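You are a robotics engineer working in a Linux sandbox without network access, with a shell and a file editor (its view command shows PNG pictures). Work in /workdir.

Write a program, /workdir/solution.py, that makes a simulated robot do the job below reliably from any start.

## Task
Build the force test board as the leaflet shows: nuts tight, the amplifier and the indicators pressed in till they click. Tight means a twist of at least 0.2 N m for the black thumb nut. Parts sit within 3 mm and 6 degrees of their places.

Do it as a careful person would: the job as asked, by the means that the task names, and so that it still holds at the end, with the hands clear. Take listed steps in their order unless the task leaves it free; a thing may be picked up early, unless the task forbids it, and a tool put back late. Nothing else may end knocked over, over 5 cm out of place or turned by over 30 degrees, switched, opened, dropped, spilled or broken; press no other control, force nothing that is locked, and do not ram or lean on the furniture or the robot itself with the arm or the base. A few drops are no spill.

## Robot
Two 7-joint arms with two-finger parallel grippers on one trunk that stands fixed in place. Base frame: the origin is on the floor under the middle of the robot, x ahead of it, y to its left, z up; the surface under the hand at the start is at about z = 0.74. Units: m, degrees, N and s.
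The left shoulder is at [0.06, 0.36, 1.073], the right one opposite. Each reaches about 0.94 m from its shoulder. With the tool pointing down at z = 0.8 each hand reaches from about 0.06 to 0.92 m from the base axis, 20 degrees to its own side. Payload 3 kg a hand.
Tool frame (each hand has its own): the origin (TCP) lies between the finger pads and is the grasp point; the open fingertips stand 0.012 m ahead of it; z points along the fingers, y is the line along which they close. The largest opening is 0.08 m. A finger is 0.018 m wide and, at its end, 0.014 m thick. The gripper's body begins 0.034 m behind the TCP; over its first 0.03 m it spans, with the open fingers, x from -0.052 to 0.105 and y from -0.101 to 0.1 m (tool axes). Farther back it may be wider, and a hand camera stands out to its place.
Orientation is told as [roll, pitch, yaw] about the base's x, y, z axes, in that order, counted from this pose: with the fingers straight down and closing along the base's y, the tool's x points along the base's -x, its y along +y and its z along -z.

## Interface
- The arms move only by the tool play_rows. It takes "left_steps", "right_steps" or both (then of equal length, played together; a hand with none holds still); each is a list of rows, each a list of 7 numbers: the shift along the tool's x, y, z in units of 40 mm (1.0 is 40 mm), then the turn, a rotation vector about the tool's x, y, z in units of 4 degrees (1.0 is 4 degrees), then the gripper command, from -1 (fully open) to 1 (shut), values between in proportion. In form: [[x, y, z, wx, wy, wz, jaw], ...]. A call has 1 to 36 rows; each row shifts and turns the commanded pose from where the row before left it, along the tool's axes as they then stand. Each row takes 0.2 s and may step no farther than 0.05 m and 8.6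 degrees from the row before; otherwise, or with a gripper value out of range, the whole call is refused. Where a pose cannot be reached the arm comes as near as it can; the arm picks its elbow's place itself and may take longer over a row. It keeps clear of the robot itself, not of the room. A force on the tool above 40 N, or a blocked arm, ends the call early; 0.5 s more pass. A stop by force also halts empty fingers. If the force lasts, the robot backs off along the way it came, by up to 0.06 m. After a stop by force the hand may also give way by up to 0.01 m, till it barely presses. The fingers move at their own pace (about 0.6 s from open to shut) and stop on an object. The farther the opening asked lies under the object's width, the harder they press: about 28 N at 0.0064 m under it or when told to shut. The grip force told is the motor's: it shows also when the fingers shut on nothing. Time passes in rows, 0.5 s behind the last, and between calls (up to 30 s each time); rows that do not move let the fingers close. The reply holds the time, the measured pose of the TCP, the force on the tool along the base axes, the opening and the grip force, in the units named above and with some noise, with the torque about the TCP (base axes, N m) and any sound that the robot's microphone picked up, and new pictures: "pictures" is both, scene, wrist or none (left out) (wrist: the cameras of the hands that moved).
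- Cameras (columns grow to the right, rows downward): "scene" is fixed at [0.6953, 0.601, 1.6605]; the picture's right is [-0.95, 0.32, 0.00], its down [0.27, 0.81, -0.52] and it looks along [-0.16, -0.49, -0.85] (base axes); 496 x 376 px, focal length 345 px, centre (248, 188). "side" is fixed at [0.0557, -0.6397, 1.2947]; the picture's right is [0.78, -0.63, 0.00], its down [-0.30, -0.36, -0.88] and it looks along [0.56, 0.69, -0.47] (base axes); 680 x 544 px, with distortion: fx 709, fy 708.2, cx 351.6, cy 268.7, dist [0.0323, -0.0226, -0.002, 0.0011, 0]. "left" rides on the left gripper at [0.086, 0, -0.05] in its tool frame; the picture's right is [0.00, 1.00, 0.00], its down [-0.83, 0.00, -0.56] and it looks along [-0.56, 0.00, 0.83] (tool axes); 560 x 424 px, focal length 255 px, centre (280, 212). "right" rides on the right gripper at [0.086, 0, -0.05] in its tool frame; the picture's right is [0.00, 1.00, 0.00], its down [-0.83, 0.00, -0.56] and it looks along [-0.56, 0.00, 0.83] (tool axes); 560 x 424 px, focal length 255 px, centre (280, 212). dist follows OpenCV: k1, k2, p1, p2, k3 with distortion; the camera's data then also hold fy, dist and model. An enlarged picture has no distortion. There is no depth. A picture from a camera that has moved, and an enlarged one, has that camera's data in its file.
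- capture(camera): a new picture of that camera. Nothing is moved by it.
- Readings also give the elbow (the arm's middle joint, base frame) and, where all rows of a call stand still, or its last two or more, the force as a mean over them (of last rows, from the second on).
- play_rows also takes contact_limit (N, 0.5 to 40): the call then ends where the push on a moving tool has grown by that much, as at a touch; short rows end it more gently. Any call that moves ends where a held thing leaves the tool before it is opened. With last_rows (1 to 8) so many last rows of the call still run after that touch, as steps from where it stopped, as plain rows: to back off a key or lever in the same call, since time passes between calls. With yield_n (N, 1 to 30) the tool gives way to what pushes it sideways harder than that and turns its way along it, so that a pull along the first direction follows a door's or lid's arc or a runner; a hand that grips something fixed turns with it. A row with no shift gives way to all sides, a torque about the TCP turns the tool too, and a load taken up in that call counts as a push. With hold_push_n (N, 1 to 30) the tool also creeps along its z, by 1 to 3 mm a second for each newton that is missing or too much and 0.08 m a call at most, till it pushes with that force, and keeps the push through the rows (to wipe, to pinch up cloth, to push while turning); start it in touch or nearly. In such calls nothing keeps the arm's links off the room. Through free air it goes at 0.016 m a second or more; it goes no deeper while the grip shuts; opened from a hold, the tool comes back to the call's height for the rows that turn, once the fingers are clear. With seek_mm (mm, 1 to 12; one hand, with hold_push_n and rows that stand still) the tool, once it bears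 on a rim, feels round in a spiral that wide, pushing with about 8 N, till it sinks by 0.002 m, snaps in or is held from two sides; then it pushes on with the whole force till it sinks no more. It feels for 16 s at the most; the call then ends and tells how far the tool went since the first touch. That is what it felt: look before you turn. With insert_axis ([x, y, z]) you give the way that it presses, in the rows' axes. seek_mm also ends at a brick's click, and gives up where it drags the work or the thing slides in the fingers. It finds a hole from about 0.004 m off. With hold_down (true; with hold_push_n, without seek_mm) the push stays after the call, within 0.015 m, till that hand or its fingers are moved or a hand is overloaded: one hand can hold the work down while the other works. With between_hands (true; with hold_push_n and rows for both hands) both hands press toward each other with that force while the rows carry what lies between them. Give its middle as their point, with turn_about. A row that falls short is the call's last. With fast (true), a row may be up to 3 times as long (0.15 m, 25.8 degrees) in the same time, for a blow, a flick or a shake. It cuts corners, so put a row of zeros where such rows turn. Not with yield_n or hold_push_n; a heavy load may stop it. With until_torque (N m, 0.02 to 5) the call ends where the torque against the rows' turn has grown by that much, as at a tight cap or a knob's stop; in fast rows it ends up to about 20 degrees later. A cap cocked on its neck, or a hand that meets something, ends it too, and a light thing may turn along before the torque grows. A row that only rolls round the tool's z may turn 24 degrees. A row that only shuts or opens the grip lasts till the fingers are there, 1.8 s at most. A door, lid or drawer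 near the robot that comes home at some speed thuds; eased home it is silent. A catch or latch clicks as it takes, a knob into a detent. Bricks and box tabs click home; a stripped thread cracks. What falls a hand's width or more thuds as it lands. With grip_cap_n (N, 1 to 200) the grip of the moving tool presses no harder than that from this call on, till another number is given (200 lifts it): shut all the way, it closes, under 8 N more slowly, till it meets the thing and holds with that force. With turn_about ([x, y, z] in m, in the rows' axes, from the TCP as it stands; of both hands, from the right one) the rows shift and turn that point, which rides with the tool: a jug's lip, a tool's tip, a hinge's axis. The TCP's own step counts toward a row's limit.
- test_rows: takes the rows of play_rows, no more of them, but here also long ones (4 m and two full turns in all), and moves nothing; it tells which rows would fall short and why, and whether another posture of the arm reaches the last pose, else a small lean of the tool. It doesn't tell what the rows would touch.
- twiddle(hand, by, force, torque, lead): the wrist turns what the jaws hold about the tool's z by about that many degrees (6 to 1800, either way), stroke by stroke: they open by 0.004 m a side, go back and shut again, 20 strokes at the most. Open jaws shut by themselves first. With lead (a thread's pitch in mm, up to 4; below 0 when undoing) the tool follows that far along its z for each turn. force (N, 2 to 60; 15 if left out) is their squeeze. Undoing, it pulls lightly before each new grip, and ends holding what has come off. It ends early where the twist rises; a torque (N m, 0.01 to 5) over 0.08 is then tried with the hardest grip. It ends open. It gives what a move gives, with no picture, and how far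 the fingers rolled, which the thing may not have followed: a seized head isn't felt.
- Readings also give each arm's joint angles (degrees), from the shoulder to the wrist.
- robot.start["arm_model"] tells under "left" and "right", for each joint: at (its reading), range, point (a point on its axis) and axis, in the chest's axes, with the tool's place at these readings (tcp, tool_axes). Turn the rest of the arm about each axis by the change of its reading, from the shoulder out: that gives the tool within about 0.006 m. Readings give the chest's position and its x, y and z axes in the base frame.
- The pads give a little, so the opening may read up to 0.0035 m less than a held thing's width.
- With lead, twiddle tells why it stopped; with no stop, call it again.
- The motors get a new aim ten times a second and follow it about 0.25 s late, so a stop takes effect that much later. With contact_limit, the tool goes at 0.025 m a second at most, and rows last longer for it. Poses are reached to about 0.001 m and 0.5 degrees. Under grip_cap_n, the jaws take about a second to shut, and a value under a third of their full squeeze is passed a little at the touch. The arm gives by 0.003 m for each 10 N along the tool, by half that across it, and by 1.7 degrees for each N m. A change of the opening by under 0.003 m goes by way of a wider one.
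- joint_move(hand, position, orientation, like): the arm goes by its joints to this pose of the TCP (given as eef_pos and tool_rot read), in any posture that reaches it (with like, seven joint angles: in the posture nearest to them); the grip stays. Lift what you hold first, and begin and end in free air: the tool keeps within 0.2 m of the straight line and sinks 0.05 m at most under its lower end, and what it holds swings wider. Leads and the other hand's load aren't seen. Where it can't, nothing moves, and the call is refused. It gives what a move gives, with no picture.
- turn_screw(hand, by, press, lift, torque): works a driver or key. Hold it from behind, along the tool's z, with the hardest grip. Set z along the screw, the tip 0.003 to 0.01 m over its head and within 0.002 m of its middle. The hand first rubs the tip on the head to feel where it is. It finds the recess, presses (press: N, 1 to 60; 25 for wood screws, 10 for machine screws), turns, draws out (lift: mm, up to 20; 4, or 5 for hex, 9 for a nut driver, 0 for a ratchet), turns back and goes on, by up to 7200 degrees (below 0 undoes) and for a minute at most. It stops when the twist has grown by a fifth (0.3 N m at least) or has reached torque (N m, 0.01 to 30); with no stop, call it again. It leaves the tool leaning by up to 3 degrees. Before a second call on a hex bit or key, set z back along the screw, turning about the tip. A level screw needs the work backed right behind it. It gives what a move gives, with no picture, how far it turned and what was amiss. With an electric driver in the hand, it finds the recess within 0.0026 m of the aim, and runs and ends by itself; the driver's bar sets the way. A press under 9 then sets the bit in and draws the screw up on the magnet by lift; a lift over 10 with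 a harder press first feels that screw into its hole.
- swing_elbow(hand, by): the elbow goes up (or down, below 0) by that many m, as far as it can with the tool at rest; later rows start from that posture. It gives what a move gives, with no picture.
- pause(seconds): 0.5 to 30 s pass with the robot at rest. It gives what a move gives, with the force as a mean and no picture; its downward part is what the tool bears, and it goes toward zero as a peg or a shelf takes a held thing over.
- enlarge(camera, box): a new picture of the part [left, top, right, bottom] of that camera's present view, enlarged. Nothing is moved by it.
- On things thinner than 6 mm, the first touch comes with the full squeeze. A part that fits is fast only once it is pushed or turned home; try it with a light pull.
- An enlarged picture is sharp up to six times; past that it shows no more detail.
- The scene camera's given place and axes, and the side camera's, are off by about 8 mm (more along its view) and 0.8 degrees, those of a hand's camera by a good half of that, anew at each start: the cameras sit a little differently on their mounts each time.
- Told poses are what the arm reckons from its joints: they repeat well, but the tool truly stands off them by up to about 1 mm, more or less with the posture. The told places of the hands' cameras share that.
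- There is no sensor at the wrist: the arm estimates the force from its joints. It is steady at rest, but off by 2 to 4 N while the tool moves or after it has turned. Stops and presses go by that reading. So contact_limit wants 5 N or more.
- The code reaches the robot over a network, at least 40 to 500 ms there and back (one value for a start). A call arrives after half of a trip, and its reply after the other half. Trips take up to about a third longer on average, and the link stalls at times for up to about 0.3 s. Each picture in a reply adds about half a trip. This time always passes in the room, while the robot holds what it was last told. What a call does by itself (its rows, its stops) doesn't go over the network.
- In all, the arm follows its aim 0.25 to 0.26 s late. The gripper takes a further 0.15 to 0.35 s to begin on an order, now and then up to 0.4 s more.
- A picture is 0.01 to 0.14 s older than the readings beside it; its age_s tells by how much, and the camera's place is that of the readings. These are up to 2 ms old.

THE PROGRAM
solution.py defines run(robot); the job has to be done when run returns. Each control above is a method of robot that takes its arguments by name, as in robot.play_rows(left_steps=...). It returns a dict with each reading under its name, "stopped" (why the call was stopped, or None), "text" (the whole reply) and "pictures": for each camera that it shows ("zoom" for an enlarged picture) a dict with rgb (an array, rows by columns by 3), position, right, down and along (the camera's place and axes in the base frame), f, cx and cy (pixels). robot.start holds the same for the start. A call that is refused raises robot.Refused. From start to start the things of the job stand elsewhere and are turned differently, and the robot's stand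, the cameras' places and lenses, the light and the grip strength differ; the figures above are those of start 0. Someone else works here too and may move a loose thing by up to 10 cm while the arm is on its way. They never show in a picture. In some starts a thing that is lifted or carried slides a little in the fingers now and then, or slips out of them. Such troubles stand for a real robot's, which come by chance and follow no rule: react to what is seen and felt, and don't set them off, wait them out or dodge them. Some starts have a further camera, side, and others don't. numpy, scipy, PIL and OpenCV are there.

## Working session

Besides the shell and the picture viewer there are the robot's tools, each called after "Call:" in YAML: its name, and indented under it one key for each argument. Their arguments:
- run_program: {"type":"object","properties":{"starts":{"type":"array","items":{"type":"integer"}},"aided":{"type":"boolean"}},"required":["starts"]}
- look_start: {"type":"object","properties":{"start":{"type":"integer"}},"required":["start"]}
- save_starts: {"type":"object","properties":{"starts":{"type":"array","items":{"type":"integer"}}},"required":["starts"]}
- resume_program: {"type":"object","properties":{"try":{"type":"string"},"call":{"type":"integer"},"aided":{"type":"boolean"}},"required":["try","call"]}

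Start 0 reads:
time: 0.0
left_eef_pos: [0.5267, 0.2134, 1.0678]
left_tool_rot: [0.0, 0.0, 0.1]
left_ft_force: [0.0, 0.0, 0.0]
left_ft_torque: [0.0, 0.0, 0.0]
left_width: 0.0801
left_finger_force: 0.2
left_joint angles: [12.1, -9.6, 5.1, 130.0, 1.0, 59.6, 16.7]
left_elbow: [0.0861, 0.3469, 1.3981]
right_eef_pos: [0.6471, -0.2272, 1.0526]
right_tool_rot: [0.0, 0.0, 0.0]
right_ft_force: [0.0, 0.0, 0.0]
right_ft_torque: [0.0, 0.0, 0.0]
right_width: 0.0801
right_finger_force: 0.1
right_joint angles: [8.3, 10.1, 4.7, 108.3, -0.9, 61.6, 13.3]
right_elbow: [0.194, -0.3339, 1.37]
chest position: [-0.0001, 0.0, 1.0728]
chest axes: [[1.0, 0.0004, 0.0], [-0.0004, 1.0, 0.0], [0.0, 0.0, 1.0]]
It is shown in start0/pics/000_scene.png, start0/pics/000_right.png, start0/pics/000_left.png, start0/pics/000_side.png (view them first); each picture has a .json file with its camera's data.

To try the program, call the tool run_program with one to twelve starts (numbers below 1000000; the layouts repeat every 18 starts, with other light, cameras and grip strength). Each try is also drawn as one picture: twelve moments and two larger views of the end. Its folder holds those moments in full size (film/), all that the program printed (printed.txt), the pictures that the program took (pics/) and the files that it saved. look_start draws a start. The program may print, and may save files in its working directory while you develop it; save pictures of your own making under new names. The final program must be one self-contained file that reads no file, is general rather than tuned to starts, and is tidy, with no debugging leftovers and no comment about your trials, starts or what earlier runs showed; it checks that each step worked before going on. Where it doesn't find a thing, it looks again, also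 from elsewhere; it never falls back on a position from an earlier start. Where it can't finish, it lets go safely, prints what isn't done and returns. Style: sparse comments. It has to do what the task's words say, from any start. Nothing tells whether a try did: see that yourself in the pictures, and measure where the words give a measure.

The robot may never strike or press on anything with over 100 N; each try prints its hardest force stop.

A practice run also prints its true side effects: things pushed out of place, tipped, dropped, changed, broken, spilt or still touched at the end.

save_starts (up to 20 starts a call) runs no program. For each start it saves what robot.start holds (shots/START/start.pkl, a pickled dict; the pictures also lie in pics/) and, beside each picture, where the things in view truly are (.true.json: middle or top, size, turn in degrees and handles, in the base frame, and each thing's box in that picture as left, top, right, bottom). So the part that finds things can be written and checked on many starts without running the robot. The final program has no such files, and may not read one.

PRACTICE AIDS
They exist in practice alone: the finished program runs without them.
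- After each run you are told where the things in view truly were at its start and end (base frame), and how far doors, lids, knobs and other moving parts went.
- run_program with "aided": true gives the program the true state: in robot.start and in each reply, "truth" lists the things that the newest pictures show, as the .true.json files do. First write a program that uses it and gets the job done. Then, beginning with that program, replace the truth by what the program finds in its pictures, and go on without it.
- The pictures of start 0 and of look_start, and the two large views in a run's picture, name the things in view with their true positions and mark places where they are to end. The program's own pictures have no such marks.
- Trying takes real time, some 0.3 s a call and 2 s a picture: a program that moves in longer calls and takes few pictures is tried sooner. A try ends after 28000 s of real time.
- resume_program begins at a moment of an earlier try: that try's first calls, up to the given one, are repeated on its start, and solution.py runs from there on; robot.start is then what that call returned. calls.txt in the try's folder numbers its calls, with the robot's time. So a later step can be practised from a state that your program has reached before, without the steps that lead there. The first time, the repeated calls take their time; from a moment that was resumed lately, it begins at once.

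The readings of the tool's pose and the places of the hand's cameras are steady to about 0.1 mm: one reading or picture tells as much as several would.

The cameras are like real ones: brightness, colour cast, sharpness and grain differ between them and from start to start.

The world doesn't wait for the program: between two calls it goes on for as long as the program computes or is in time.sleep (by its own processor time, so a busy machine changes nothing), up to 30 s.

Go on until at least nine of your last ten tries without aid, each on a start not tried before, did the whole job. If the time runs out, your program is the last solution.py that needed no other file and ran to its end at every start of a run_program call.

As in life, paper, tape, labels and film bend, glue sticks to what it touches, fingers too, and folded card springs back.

```bash
cd /workdir; ls -laR . | head -50; cat start0/pics/*.json; nproc; free -g; python3 -c "import cv2, scipy, numpy; print(cv2.__version__, scipy.__version__, numpy.__version__)"
```

```text
.:
total 16
drwxr-xr-x  4 agent agent 4096 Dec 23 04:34 .
drwxr-xr-x 22 root  root  4096 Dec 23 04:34 ..
drwxr-xr-x  2 agent agent 4096 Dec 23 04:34 pics
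drwxr-xr-x  3 agent agent 4096 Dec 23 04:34 start0

./pics:
total 8
drwxr-xr-x 2 agent agent 4096 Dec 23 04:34 .
drwxr-xr-x 4 agent agent 4096 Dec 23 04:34 ..

./start0:
total 12
drwxr-xr-x 3 agent agent 4096 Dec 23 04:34 .
drwxr-xr-x 4 agent agent 4096 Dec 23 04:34 ..
drwxr-xr-x 2 agent agent 4096 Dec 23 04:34 pics

./start0/pics:
total 1528
drwxr-xr-x 2 agent agent   4096 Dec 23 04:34 .
drwxr-xr-x 3 agent agent   4096 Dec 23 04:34 ..
-rw-r--r-- 1 agent agent    195 Jan  1  1970 000_left.json
-rw-r--r-- 1 agent agent 309343 Jan  1  1970 000_left.png
-rw-r--r-- 1 agent agent    192 Jan  1  1970 000_right.json
-rw-r--r-- 1 agent agent 370123 Jan  1  1970 000_right.png
-rw-r--r-- 1 agent agent    196 Jan  1  1970 000_scene.json
-rw-r--r-- 1 agent agent 312596 Jan  1  1970 000_scene.png
-rw-r--r-- 1 agent agent    274 Jan  1  1970 000_side.json
-rw-r--r-- 1 agent agent 540431 Jan  1  1970 000_side.png
{"position": [0.4409, 0.2132, 1.1188], "right": [-0.0015, 1.0, 0.0009], "down": [0.8273, 0.0007, 0.5619], "along": [0.5619, 0.0016, -0.8273], "f": 255.2, "cx": 280.0, "cy": 212.0, "age_s": 0.031}{"position": [0.5616, -0.2287, 1.1027], "right": [-0.0007, 1.0, 0.001], "down": [0.8273, 0.0, 0.5617], "along": [0.5617, 0.0013, -0.8273], "f": 255.2, "cx": 280.0, "cy": 212.0, "age_s": 0.032}{"position": [0.6953, 0.601, 1.6605], "right": [-0.9484, 0.317, 0.0], "down": [0.2709, 0.8106, -0.5192], "along": [-0.1646, -0.4924, -0.8546], "f": 345.4, "cx": 248.0, "cy": 188.0, "age_s": 0.031}{"position": [0.0557, -0.6397, 1.2947], "right": [0.777, -0.6295, 0.0], "down": [-0.2952, -0.3644, -0.8832], "along": [0.556, 0.6863, -0.469], "f": 709.0, "cx": 351.6, "cy": 268.7, "fy": 708.2, "dist": [0.0323, -0.0226, -0.002, 0.0011, 0], "model": "radial", "age_s": 0.028}2
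               total        used        free      shared  buff/cache   available
Mem:               3           0           3           0           0           3
Swap:              0           0           0
4.12.0 1.16.1 2.3.5
```

View /workdir/start0/pics/000_scene.png

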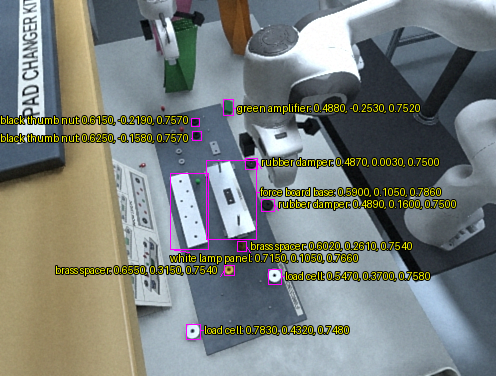

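View /workdir/start0/pics/000_right.png

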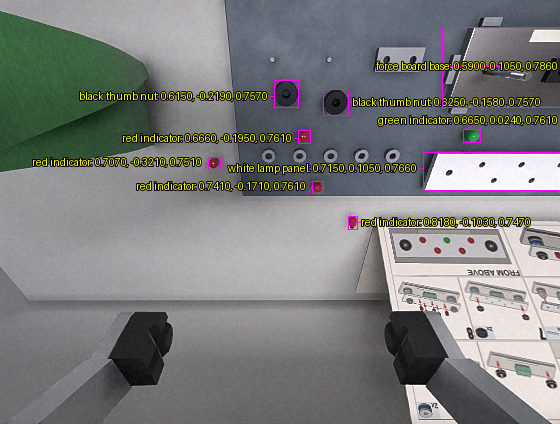

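View /workdir/start0/pics/000_left.png

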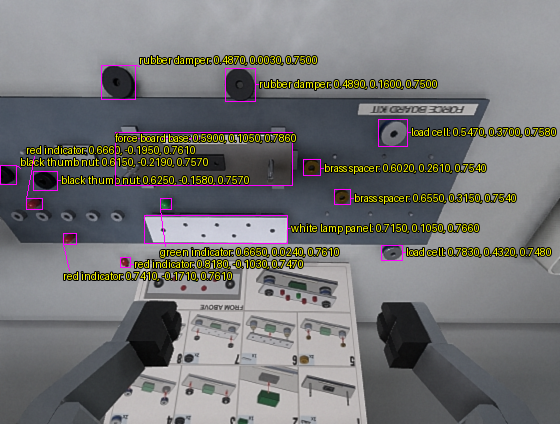

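View /workdir/start0/pics/000_side.png

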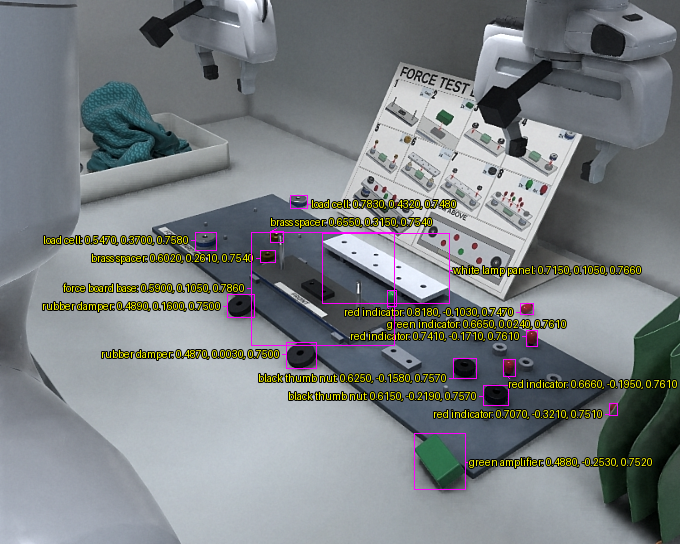

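Call:
save_starts:
  starts: [0,1,2,3,4,5,6,7,8,9,10,11,12,13,14,15,16,17]

```text
shots/0: start.pkl, pics/000_scene.true.json, pics/000_right.true.json, pics/000_left.true.json, pics/000_side.true.json
shots/1: start.pkl, pics/000_scene.true.json, pics/000_right.true.json, pics/000_left.true.json, pics/000_side.true.json
shots/2: start.pkl, pics/000_scene.true.json, pics/000_right.true.json, pics/000_left.true.json, pics/000_side.true.json
shots/3: start.pkl, pics/000_scene.true.json, pics/000_right.true.json, pics/000_left.true.json, pics/000_side.true.json
shots/4: start.pkl, pics/000_scene.true.json, pics/000_right.true.json, pics/000_left.true.json, pics/000_side.true.json
shots/5: start.pkl, pics/000_scene.true.json, pics/000_right.true.json, pics/000_left.true.json, pics/000_side.true.json
shots/6: start.pkl, pics/000_scene.true.json, pics/000_right.true.json, pics/000_left.true.json, pics/000_side.true.json
shots/7: start.pkl, pics/000_scene.true.json, pics/000_right.true.json, pics/000_left.true.json, pics/000_side.true.json
shots/8: start.pkl, pics/000_scene.true.json, pics/000_right.true.json, pics/000_left.true.json, pics/000_side.true.json
shots/9: start.pkl, pics/000_scene.true.json, pics/000_right.true.json, pics/000_left.true.json, pics/000_side.true.json
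shots/10: start.pkl, pics/000_scene.true.json, pics/000_right.true.json, pics/000_left.true.json, pics/000_side.true.json
shots/11: start.pkl, pics/000_scene.true.json, pics/000_right.true.json, pics/000_left.true.json, pics/000_side.true.json
shots/12: start.pkl, pics/000_scene.true.json, pics/000_right.true.json, pics/000_left.true.json, pics/000_side.true.json
shots/13: start.pkl, pics/000_scene.true.json, pics/000_right.true.json, pics/000_left.true.json, pics/000_side.true.json
shots/14: start.pkl, pics/000_scene.true.json, pics/000_right.true.json, pics/000_left.true.json, pics/000_side.true.json
shots/15: start.pkl, pics/000_scene.true.json, pics/000_right.true.json, pics/000_left.true.json, pics/000_side.true.json
shots/16: start.pkl, pics/000_scene.true.json, pics/000_right.true.json, pics/000_left.true.json, pics/000_side.true.json
shots/17: start.pkl, pics/000_scene.true.json, pics/000_right.true.json, pics/000_left.true.json, pics/000_side.true.json
```

```bash
cd /workdir; ls -R shots | head -40; cat shots/0/pics/*.true.json | head -c 9000
```

```text
shots:
0
1
10
11
12
13
14
15
16
17
2
3
4
5
6
7
8
9

shots/0:
pics
start.pkl

shots/0/pics:
000_left.json
000_left.png
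000_left.true.json
000_right.json
000_right.png
000_right.true.json
000_scene.json
000_scene.png
000_scene.true.json
000_side.json
000_side.png
000_side.true.json

shots/1:
pics
{"time_s": 0.0, "things": [{"name": "rubber damper", "centre": [0.487, 0.003, 0.75], "size": [0.038, 0.038, 0.01], "yaw": 37.0, "tilt": 16, "foot_top_z": [0.738, 0.762], "box": [101, 65, 135, 99]}, {"name": "load cell", "centre": [0.547, 0.37, 0.758], "size": [0.034, 0.034, 0.016], "yaw": -56.0, "tilt": 0, "foot_top_z": [0.75, 0.766], "box": [378, 119, 407, 146]}, {"name": "brass spacer", "centre": [0.602, 0.261, 0.754], "size": [0.024, 0.024, 0.009], "yaw": -75.0, "tilt": 0, "foot_top_z": [0.75, 0.759], "box": [303, 159, 320, 175]}, {"name": "rubber damper", "centre": [0.489, 0.16, 0.75], "size": [0.038, 0.038, 0.01], "yaw": -1.0, "tilt": 17, "foot_top_z": [0.74, 0.761], "box": [225, 68, 255, 101]}, {"name": "load cell", "centre": [0.783, 0.432, 0.748], "size": [0.034, 0.034, 0.016], "yaw": 74.0, "tilt": 0, "foot_top_z": [0.74, 0.756], "box": [381, 245, 402, 260]}, {"name": "brass spacer", "centre": [0.655, 0.315, 0.754], "size": [0.024, 0.024, 0.009], "yaw": -109.0, "tilt": 0, "foot_top_z": [0.75, 0.759], "box": [334, 189, 350, 204]}, {"name": "white lamp panel", "centre": [0.715, 0.105, 0.766], "size": [0.24, 0.055, 0.008], "yaw": -90.0, "tilt": 0, "foot_top_z": [0.762, 0.77], "box": [144, 215, 287, 243]}, {"name": "black thumb nut", "centre": [0.615, -0.219, 0.757], "size": [0.027, 0.027, 0.014], "yaw": -158.0, "tilt": 0, "foot_top_z": [0.75, 0.764], "box": [0, 165, 16, 184]}, {"name": "black thumb nut", "centre": [0.625, -0.158, 0.757], "size": [0.027, 0.027, 0.014], "yaw": -88.0, "tilt": 0, "foot_top_z": [0.75, 0.764], "box": [33, 171, 57, 190]}, {"name": "green amplifier", "centre": [0.488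, -0.253, 0.752], "size": [0.052, 0.03, 0.025], "yaw": 75.0, "tilt": 28, "foot_top_z": [0.734, 0.77]}, {"name": "red indicator", "centre": [0.666, -0.195, 0.761], "size": [0.014, 0.014, 0.022], "yaw": -98.0, "tilt": 0, "foot_top_z": [0.75, 0.772], "box": [26, 198, 42, 209]}, {"name": "red indicator", "centre": [0.741, -0.171, 0.761], "size": [0.014, 0.014, 0.022], "yaw": 137.0, "tilt": 0, "foot_top_z": [0.75, 0.772], "box": [63, 233, 76, 244]}, {"name": "green indicator", "centre": [0.665, 0.024, 0.761], "size": [0.014, 0.014, 0.022], "yaw": 151.0, "tilt": 0, "foot_top_z": [0.75, 0.772], "box": [160, 198, 171, 209]}, {"name": "red indicator", "centre": [0.707, -0.321, 0.751], "size": [0.014, 0.014, 0.022], "yaw": -130.0, "tilt": 0, "foot_top_z": [0.74, 0.762]}, {"name": "red indicator", "centre": [0.818, -0.103, 0.747], "size": [0.014, 0.014, 0.022], "yaw": -86.0, "tilt": 90, "foot_top_z": [0.737, 0.757], "box": [120, 257, 130, 267]}, {"name": "force board base", "centre": [0.59, 0.105, 0.786], "size": [0.25, 0.08, 0.073], "yaw": -90.0, "tilt": 0, "foot_top_z": [0.75, 0.823], "box": [115, 132, 292, 185]}]}{"time_s": 0.0, "things": [{"name": "rubber damper", "centre": [0.487, 0.003, 0.75], "size": [0.038, 0.038, 0.01], "yaw": 37.0, "tilt": 16, "foot_top_z": [0.738, 0.762]}, {"name": "load cell", "centre": [0.547, 0.37, 0.758], "size": [0.034, 0.034, 0.016], "yaw": -56.0, "tilt": 0, "foot_top_z": [0.75, 0.766]}, {"name": "brass spacer", "centre": [0.602, 0.261, 0.754], "size": [0.024, 0.024, 0.009], "yaw": -75.0, "tilt": 0, "foot_top_z": [0.75, 0.759]}, {"name": "rubber damper", "centre": [0.489, 0.16, 0.75], "size": [0.038, 0.038, 0.01], "yaw": -1.0, "tilt": 17, "foot_top_z": [0.74, 0.761]}, {"name": "load cell", "centre": [0.783, 0.432, 0.748], "size": [0.034, 0.034, 0.016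], "yaw": 74.0, "tilt": 0, "foot_top_z": [0.74, 0.756]}, {"name": "brass spacer", "centre": [0.655, 0.315, 0.754], "size": [0.024, 0.024, 0.009], "yaw": -109.0, "tilt": 0, "foot_top_z": [0.75, 0.759]}, {"name": "white lamp panel", "centre": [0.715, 0.105, 0.766], "size": [0.24, 0.055, 0.008], "yaw": -90.0, "tilt": 0, "foot_top_z": [0.762, 0.77], "box": [423, 152, 560, 190]}, {"name": "black thumb nut", "centre": [0.615, -0.219, 0.757], "size": [0.027, 0.027, 0.014], "yaw": -158.0, "tilt": 0, "foot_top_z": [0.75, 0.764], "box": [274, 80, 298, 107]}, {"name": "black thumb nut", "centre": [0.625, -0.158, 0.757], "size": [0.027, 0.027, 0.014], "yaw": -88.0, "tilt": 0, "foot_top_z": [0.75, 0.764], "box": [323, 89, 348, 115]}, {"name": "green amplifier", "centre": [0.488, -0.253, 0.752], "size": [0.052, 0.03, 0.025], "yaw": 75.0, "tilt": 28, "foot_top_z": [0.734, 0.77]}, {"name": "red indicator", "centre": [0.666, -0.195, 0.761], "size": [0.014, 0.014, 0.022], "yaw": -98.0, "tilt": 0, "foot_top_z": [0.75, 0.772], "box": [298, 130, 310, 143]}, {"name": "red indicator", "centre": [0.741, -0.171, 0.761], "size": [0.014, 0.014, 0.022], "yaw": 137.0, "tilt": 0, "foot_top_z": [0.75, 0.772], "box": [312, 181, 323, 193]}, {"name": "green indicator", "centre": [0.665, 0.024, 0.761], "size": [0.014, 0.014, 0.022], "yaw": 151.0, "tilt": 0, "foot_top_z": [0.75, 0.772], "box": [463, 129, 480, 142]}, {"name": "red indicator", "centre": [0.707, -0.321, 0.751], "size": [0.014, 0.014, 0.022], "yaw": -130.0, "tilt": 0, "foot_top_z": [0.74, 0.762], "box": [208, 157, 220, 169]}, {"name": "red indicator", "centre": [0.818, -0.103, 0.747], "size": [0.014, 0.014, 0.022], "yaw": -86.0, "tilt": 90, "foot_top_z": [0.737, 0.757], "box": [348, 216, 357, 229]}, {"name": "force board base", "centre": [0.59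, 0.105, 0.786], "size": [0.25, 0.08, 0.073], "yaw": -90.0, "tilt": 0, "foot_top_z": [0.75, 0.823], "box": [442, 27, 560, 107]}]}{"time_s": 0.0, "things": [{"name": "rubber damper", "centre": [0.487, 0.003, 0.75], "size": [0.038, 0.038, 0.01], "yaw": 37.0, "tilt": 16, "foot_top_z": [0.738, 0.762], "box": [245, 158, 257, 169]}, {"name": "load cell", "centre": [0.547, 0.37, 0.758], "size": [0.034, 0.034, 0.016], "yaw": -56.0, "tilt": 0, "foot_top_z": [0.75, 0.766], "box": [268, 269, 281, 284]}, {"name": "brass spacer", "centre": [0.602, 0.261, 0.754], "size": [0.024, 0.024, 0.009], "yaw": -75.0, "tilt": 0, "foot_top_z": [0.75, 0.759], "box": [237, 241, 246, 251]}, {"name": "rubber damper", "centre": [0.489, 0.16, 0.75], "size": [0.038, 0.038, 0.01], "yaw": -1.0, "tilt": 17, "foot_top_z": [0.74, 0.761], "box": [261, 199, 274, 211]}, {"name": "load cell", "centre": [0.783, 0.432, 0.748], "size": [0.034, 0.034, 0.016], "yaw": 74.0, "tilt": 0, "foot_top_z": [0.74, 0.756], "box": [186, 324, 200, 339]}, {"name": "brass spacer", "centre": [0.655, 0.315, 0.754], "size": [0.024, 0.024, 0.009], "yaw": -109.0, "tilt": 0, "foot_top_z": [0.75, 0.759], "box": [224, 265, 234, 275]}, {"name": "white lamp panel", "centre": [0.715, 0.105, 0.766], "size": [0.24, 0.055, 0.008], "yaw": -90.0, "tilt": 0, "foot_top_z": [0.762, 0.77], "box": [170, 173, 208, 249]}, {"name": "black thumb nut", "centre": [0.615, -0.219, 0.757], "size": [0.027, 0.027, 0.014], "yaw": -158.0, "tilt": 0, "foot_top_z": [0.75, 0.764], "box": [191, 118, 199, 126]}, {"name": "black thumb nut", "centre": [0.625, -0.158, 0.757], "size": [0.027, 0.027, 0.014], "yaw": -88.0, "tilt": 0, "foot_top_z": [0.75, 0.764], "box": [192, 131, 201, 140]}, {"name": "green amplifier", "centre": [0.488, -0.253, 0.752], "size": [0.052, 0.03, 0.025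], "yaw": 75.0, "tilt": 28, "foot_top_z": [0.734, 0.77], "box": [223, 99, 233, 115]}, {"name": "red indicator", "centre": [0.666, -0.195, 0.761], "size": [0.014, 0.014, 0.022], "yaw": -98.0, "tilt": 0, "foot_top_z": [0.75, 0.772]}, {"name": "red indicator", "centre": [0.741, -0.171, 0.761], "size": [0.014, 0.014, 0.022], "yaw": 137.0, "tilt": 0, "foot_top_z": [0.75, 0.772]}, {"name": "green indicator", "centre": [0.665, 0.024, 0.761], "size": [0.014, 0.014, 0.022], "yaw": 151.0, "tilt": 0, "foot_top_z": [0.75, 0.772]}, {"name": "red indicator", "centre": [0.707, -0.321, 0.751], "size": [0.014, 0.014, 0.022], "yaw": -130.0, "tilt": 0, "foot_top_z": [0.74, 0.762]}, {"name": "red indicator", "centre": [0.818, -0.103, 0.747], "size": [0.014, 0.014, 0.022], "yaw": -86.0, "tilt": 90, "foot_top_z": [0.737, 0.757]}, {"name": "force board base", "centre": [0.59, 0.105, 0.786], "size": [0.25, 0.08, 0.073], "yaw": -90.0, "tilt": 0, "foot_top_z": [0.75, 0.823], "box": [206, 160, 256, 239]}]}{"time_s": 0.0, "things": [{"name": "rubber damper", "centre": [0.487, 0.003, 0.75], "size": [0.038, 0.038, 0.01], "yaw": 37.0, "tilt": 16, "foot_top_z": [0.738, 0.762], "box": [286, 342, 316, 368]}, {"name": "load cell", "centre": [0.547, 0.37, 0.758], "size": [0.034, 0.034, 0.016], "yaw": -56.0, "tilt": 0, "foot_top_z": [0.75, 0.766], "box": [195, 232, 216, 250]}, {"name": "brass spacer", "centre": [0.602, 0.261, 0.754], "size": [0.024, 0.024, 0.009], "yaw": -75.0, "tilt": 0, "foot_top_z": [0.75, 0.759], "box": [260, 250, 275, 262]}, {"name": "rubber damper", "centre": [0.489, 0.16, 0.75], "size": [0.038, 0.038, 0.01], "yaw": -1.0, "tilt": 17, "foot_top_z": [0.74, 0.761], "box": [227, 294, 254, 317]}, {"name": "load cell", "centre": [0.783, 0.432, 0.748], "size": [0.034, 0.034, 0.016], "yaw": 74.0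, "tilt": 0, "foot_top_z": [0.74, 0.756], "box": [290, 195, 307, 208]}, {"name": "brass spacer", "centre": [0.655, 0.315, 0.754], "size": [0.024, 0.024, 0.009], "ya
```

```bash
cd /workdir; mkdir -p tmp; cat > tmp/mont.py <<'E'
import sys, pickle, numpy as np, cv2
def mont(imgs, cols, scale=1.0):
    h=max(i.shape[0] for i in imgs); w=max(i.shape[1] for i in imgs)
    rows=(len(imgs)+cols-1)//cols
    M=np.zeros((rows*h,cols*w,3),np.uint8)
    for k,i in enumerate(imgs):
        r,c=divmod(k,cols); M[r*h:r*h+i.shape[0],c*w:c*w+i.shape[1]]=i
    if scale!=1: M=cv2.resize(M,None,fx=scale,fy=scale,interpolation=cv2.INTER_AREA if scale<1 else cv2.INTER_CUBIC)
    return M
if __name__=='__main__':
    out=sys.argv[1]; cols=int(sys.argv[2]); sc=float(sys.argv[3])
    cv2.imwrite(out,mont([cv2.imread(f) for f in sys.argv[4:]],cols,sc))
E
python3 - <<'E'
import pickle, json
s=pickle.load(open('shots/0/start.pkl','rb'))
for k,v in s.items():
    if k=='pictures':
        for c,p in v.items(): print(c,{a:(b if a!='rgb' else b.shape) for a,b in p.items()})
    else: print(k,':',v)
for i in range(18):
    s=pickle.load(open(f'shots/{i}/start.pkl','rb'))
    print(i,list(s['pictures'].keys()), s['left_eef_pos'], s['right_eef_pos'], s['chest position'] if 'chest position' in s else None)
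E
python3 tmp/mont.py tmp/m.png 3 1 shots/{0,1,2,3,4,5,6,7,8}/pics/000_side.png; python3 tmp/mont.py tmp/m2.png 4 1 shots/{0,1,2,3,4,5,6,7,8,9,10,11}/pics/000_scene.png
```

```text
stopped : None
text : time: 0.0
left_eef_pos: [0.5267, 0.2134, 1.0678]
left_tool_rot: [0.0, 0.0, 0.1]
left_ft_force: [0.0, 0.0, 0.0]
left_ft_torque: [0.0, 0.0, 0.0]
left_width: 0.0801
left_finger_force: 0.2
left_joint angles: [12.1, -9.6, 5.1, 130.0, 1.0, 59.6, 16.7]
left_elbow: [0.0861, 0.3469, 1.3981]
right_eef_pos: [0.6471, -0.2272, 1.0526]
right_tool_rot: [0.0, 0.0, 0.0]
right_ft_force: [0.0, 0.0, 0.0]
right_ft_torque: [0.0, 0.0, 0.0]
right_width: 0.0801
right_finger_force: 0.1
right_joint angles: [8.3, 10.1, 4.7, 108.3, -0.9, 61.6, 13.3]
right_elbow: [0.194, -0.3339, 1.37]
chest position: [-0.0001, 0.0, 1.0728]
chest axes: [[1.0, 0.0004, 0.0], [-0.0004, 1.0, 0.0], [0.0, 0.0, 1.0]]
time : 0.0
left_eef_pos : [0.5267, 0.2134, 1.0678]
left_tool_rot : [0.0, 0.0, 0.1]
left_ft_force : [0.0, 0.0, 0.0]
left_ft_torque : [0.0, 0.0, 0.0]
left_width : 0.0801
left_finger_force : 0.2
left_joint angles : [12.1, -9.6, 5.1, 130.0, 1.0, 59.6, 16.7]
left_elbow : [0.0861, 0.3469, 1.3981]
right_eef_pos : [0.6471, -0.2272, 1.0526]
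right_tool_rot : [0.0, 0.0, 0.0]
right_ft_force : [0.0, 0.0, 0.0]
right_ft_torque : [0.0, 0.0, 0.0]
right_width : 0.0801
right_finger_force : 0.1
right_joint angles : [8.3, 10.1, 4.7, 108.3, -0.9, 61.6, 13.3]
right_elbow : [0.194, -0.3339, 1.37]
chest position : [-0.0001, 0.0, 1.0728]
chest axes : [[1.0, 0.0004, 0.0], [-0.0004, 1.0, 0.0], [0.0, 0.0, 1.0]]
scene {'position': array([0.6953, 0.601 , 1.6605]), 'right': array([-0.9484,  0.317 ,  0.    ]), 'down': array([ 0.2709,  0.8106, -0.5192]), 'along': array([-0.1646, -0.4924, -0.8546]), 'f': 345.4, 'cx': 248.0, 'cy': 188.0, 'age_s': 0.031, 'rgb': (376, 496, 3)}
right {'position': array([ 0.5616, -0.2287,  1.1027]), 'right': array([-7.e-04,  1.e+00,  1.e-03]), 'down': array([0.8273, 0.    , 0.5617]), 'along': array([ 0.5617,  0.0013, -0.8273]), 'f': 255.2, 'cx': 280.0, 'cy': 212.0, 'age_s': 0.032, 'rgb': (424, 560, 3)}
left {'position': array([0.4409, 0.2132, 1.1188]), 'right': array([-1.5e-03,  1.0e+00,  9.0e-04]), 'down': array([8.273e-01, 7.000e-04, 5.619e-01]), 'along': array([ 0.5619,  0.0016, -0.8273]), 'f': 255.2, 'cx': 280.0, 'cy': 212.0, 'age_s': 0.031, 'rgb': (424, 560, 3)}
side {'position': array([ 0.0557, -0.6397,  1.2947]), 'right': array([ 0.777 , -0.6295,  0.    ]), 'down': array([-0.2952, -0.3644, -0.8832]), 'along': array([ 0.556 ,  0.6863, -0.469 ]), 'f': 709.0, 'cx': 351.6, 'cy': 268.7, 'fy': 708.2, 'dist': array([ 0.0323, -0.0226, -0.002 ,  0.0011,  0.    ]), 'model': 'radial', 'age_s': 0.028, 'rgb': (544, 680, 3)}
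arm_model : {'left': {'at': [12.11, -9.64, 5.15, 130.04, 1.02, 59.59, 16.72], 'range': [[-164.0, 164.0], [-99.0, 99.0], [-164.0, 164.0], [6.0, 174.0], [-164.0, 164.0], [-33.0, 179.0], [-209.0, 119.0]], 'point': [[0.06, 0.36, 0.0], [0.06, 0.36, 0.0], [0.0083, 0.3711, 0.3115], [0.0859, 0.3469, 0.3253], [0.4427, 0.2385, 0.2019], [0.4427, 0.2385, 0.2019], [0.5269, 0.2132, 0.0949]], 'axis': [[0.0, 0.0, -1.0], [0.2098, 0.9777, 0.0], [0.1637, -0.0351, -0.9859], [0.2955, 0.9552, 0.015], [-0.8259, 0.2475, 0.5065], [0.2869, 0.958, -0.0003], [0.0004, 0.0002, 1.0]], 'slides': [False, False, False, False, False, False, False], 'tcp': [0.5269, 0.2132, -0.0051], 'tool_axes': [[-1.0, -0.0008, 0.0004], [-0.0008, 1.0, -0.0002], [-0.0004, -0.0002, -1.0]]}, 'right': {'at': [8.28, 10.14, 4.71, 108.29, -0.94, 61.62, 13.34], 'range': [[-164.0, 164.0], [-99.0, 99.0], [-164.0, 164.0], [6.0, 174.0], [-164.0, 164.0], [-33.0, 179.0], [-209.0, 119.0]], 'point': [[0.06, -0.36, 0.0], [0.06, -0.36, 0.0], [0.1151, -0.352, 0.3111], [0.1942, -0.3336, 0.2966], [0.5613, -0.2478, 0.1865], [0.5613, -0.2478, 0.1865], [0.6469, -0.2275, 0.0795]], 'axis': [[0.0, 0.0, 1.0], [-0.144, 0.9896, 0.0], [0.1743, 0.0254, 0.9844], [-0.2235, 0.9746, 0.0145], [0.8559, 0.2033, -0.4755], [-0.2311, 0.9729, 0.0], [-0.0002, -0.0001, -1.0]], 'slides': [False, False, False, False, False, False, False], 'tcp': [0.6469, -0.2275, -0.0205], 'tool_axes': [[-1.0, -0.0003, 0.0002], [-0.0003, 1.0, -0.0001], [-0.0002, -0.0001, -1.0]]}}
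0 ['scene', 'right', 'left', 'side'] [0.5267, 0.2134, 1.0678] [0.6471, -0.2272, 1.0526] [-0.0001, 0.0, 1.0728]
1 ['scene', 'right', 'left', 'side'] [0.5654, 0.2627, 0.9907] [0.5061, -0.1851, 1.0452] [-0.0001, 0.0, 1.0729]
2 ['scene', 'right', 'left', 'side'] [0.5622, 0.1284, 1.0916] [0.5157, -0.3492, 1.042] [0.0001, -0.0, 1.0731]
3 ['scene', 'right', 'left', 'side'] [0.4642, 0.3183, 1.0269] [0.6155, -0.1211, 1.0163] [-0.0001, -0.0, 1.0731]
4 ['scene', 'right', 'left', 'side'] [0.4931, 0.1998, 1.0735] [0.6307, -0.2918, 1.0881] [-0.0, 0.0002, 1.0731]
5 ['scene', 'right', 'left', 'side'] [0.4813, 0.3431, 1.0424] [0.4051, -0.0657, 1.0843] [0.0002, 0.0001, 1.073]
6 ['scene', 'right', 'left', 'side'] [0.4809, 0.2952, 1.0724] [0.4885, -0.2054, 0.9995] [0.0002, -0.0001, 1.073]
7 ['scene', 'right', 'left', 'side'] [0.4901, 0.4554, 1.0812] [0.6713, -0.0296, 1.0708] [-0.0001, 0.0002, 1.073]
8 ['scene', 'right', 'left', 'side'] [0.5689, 0.2977, 1.0522] [0.495, -0.1826, 1.0738] [0.0002, -0.0001, 1.0729]
9 ['scene', 'right', 'left', 'side'] [0.592, 0.3282, 1.0242] [0.593, -0.1295, 1.0822] [0.0002, 0.0001, 1.0729]
10 ['scene', 'right', 'left', 'side'] [0.6374, 0.2367, 0.9997] [0.5972, -0.2396, 1.0493] [0.0002, -0.0001, 1.0729]
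11 ['scene', 'right', 'left', 'side'] [0.5282, 0.2323, 1.0714] [0.6604, -0.1622, 1.0597] [-0.0, -0.0, 1.073]
12 ['scene', 'right', 'left', 'side'] [0.489, 0.4262, 1.0095] [0.509, -0.1084, 0.9905] [-0.0001, 0.0001, 1.073]
13 ['scene', 'right', 'left', 'side'] [0.4881, 0.475, 1.0058] [0.6576, 0.0259, 1.0047] [0.0001, 0.0, 1.0729]
14 ['scene', 'right', 'left', 'side'] [0.5381, 0.2445, 1.0336] [0.5776, -0.3211, 0.9977] [0.0002, -0.0001, 1.073]
15 ['scene', 'right', 'left', 'side'] [0.5843, 0.2485, 1.0027] [0.5471, -0.2471, 1.083] [-0.0001, 0.0002, 1.0729]
16 ['scene', 'right', 'left', 'side'] [0.5093, 0.3061, 1.0877] [0.5767, -0.1607, 1.0111] [0.0, -0.0001, 1.0729]
17 ['scene', 'right', 'left', 'side'] [0.4751, 0.244, 1.0492] [0.5701, -0.1895, 1.0385] [0.0002, 0.0, 1.0731]
```

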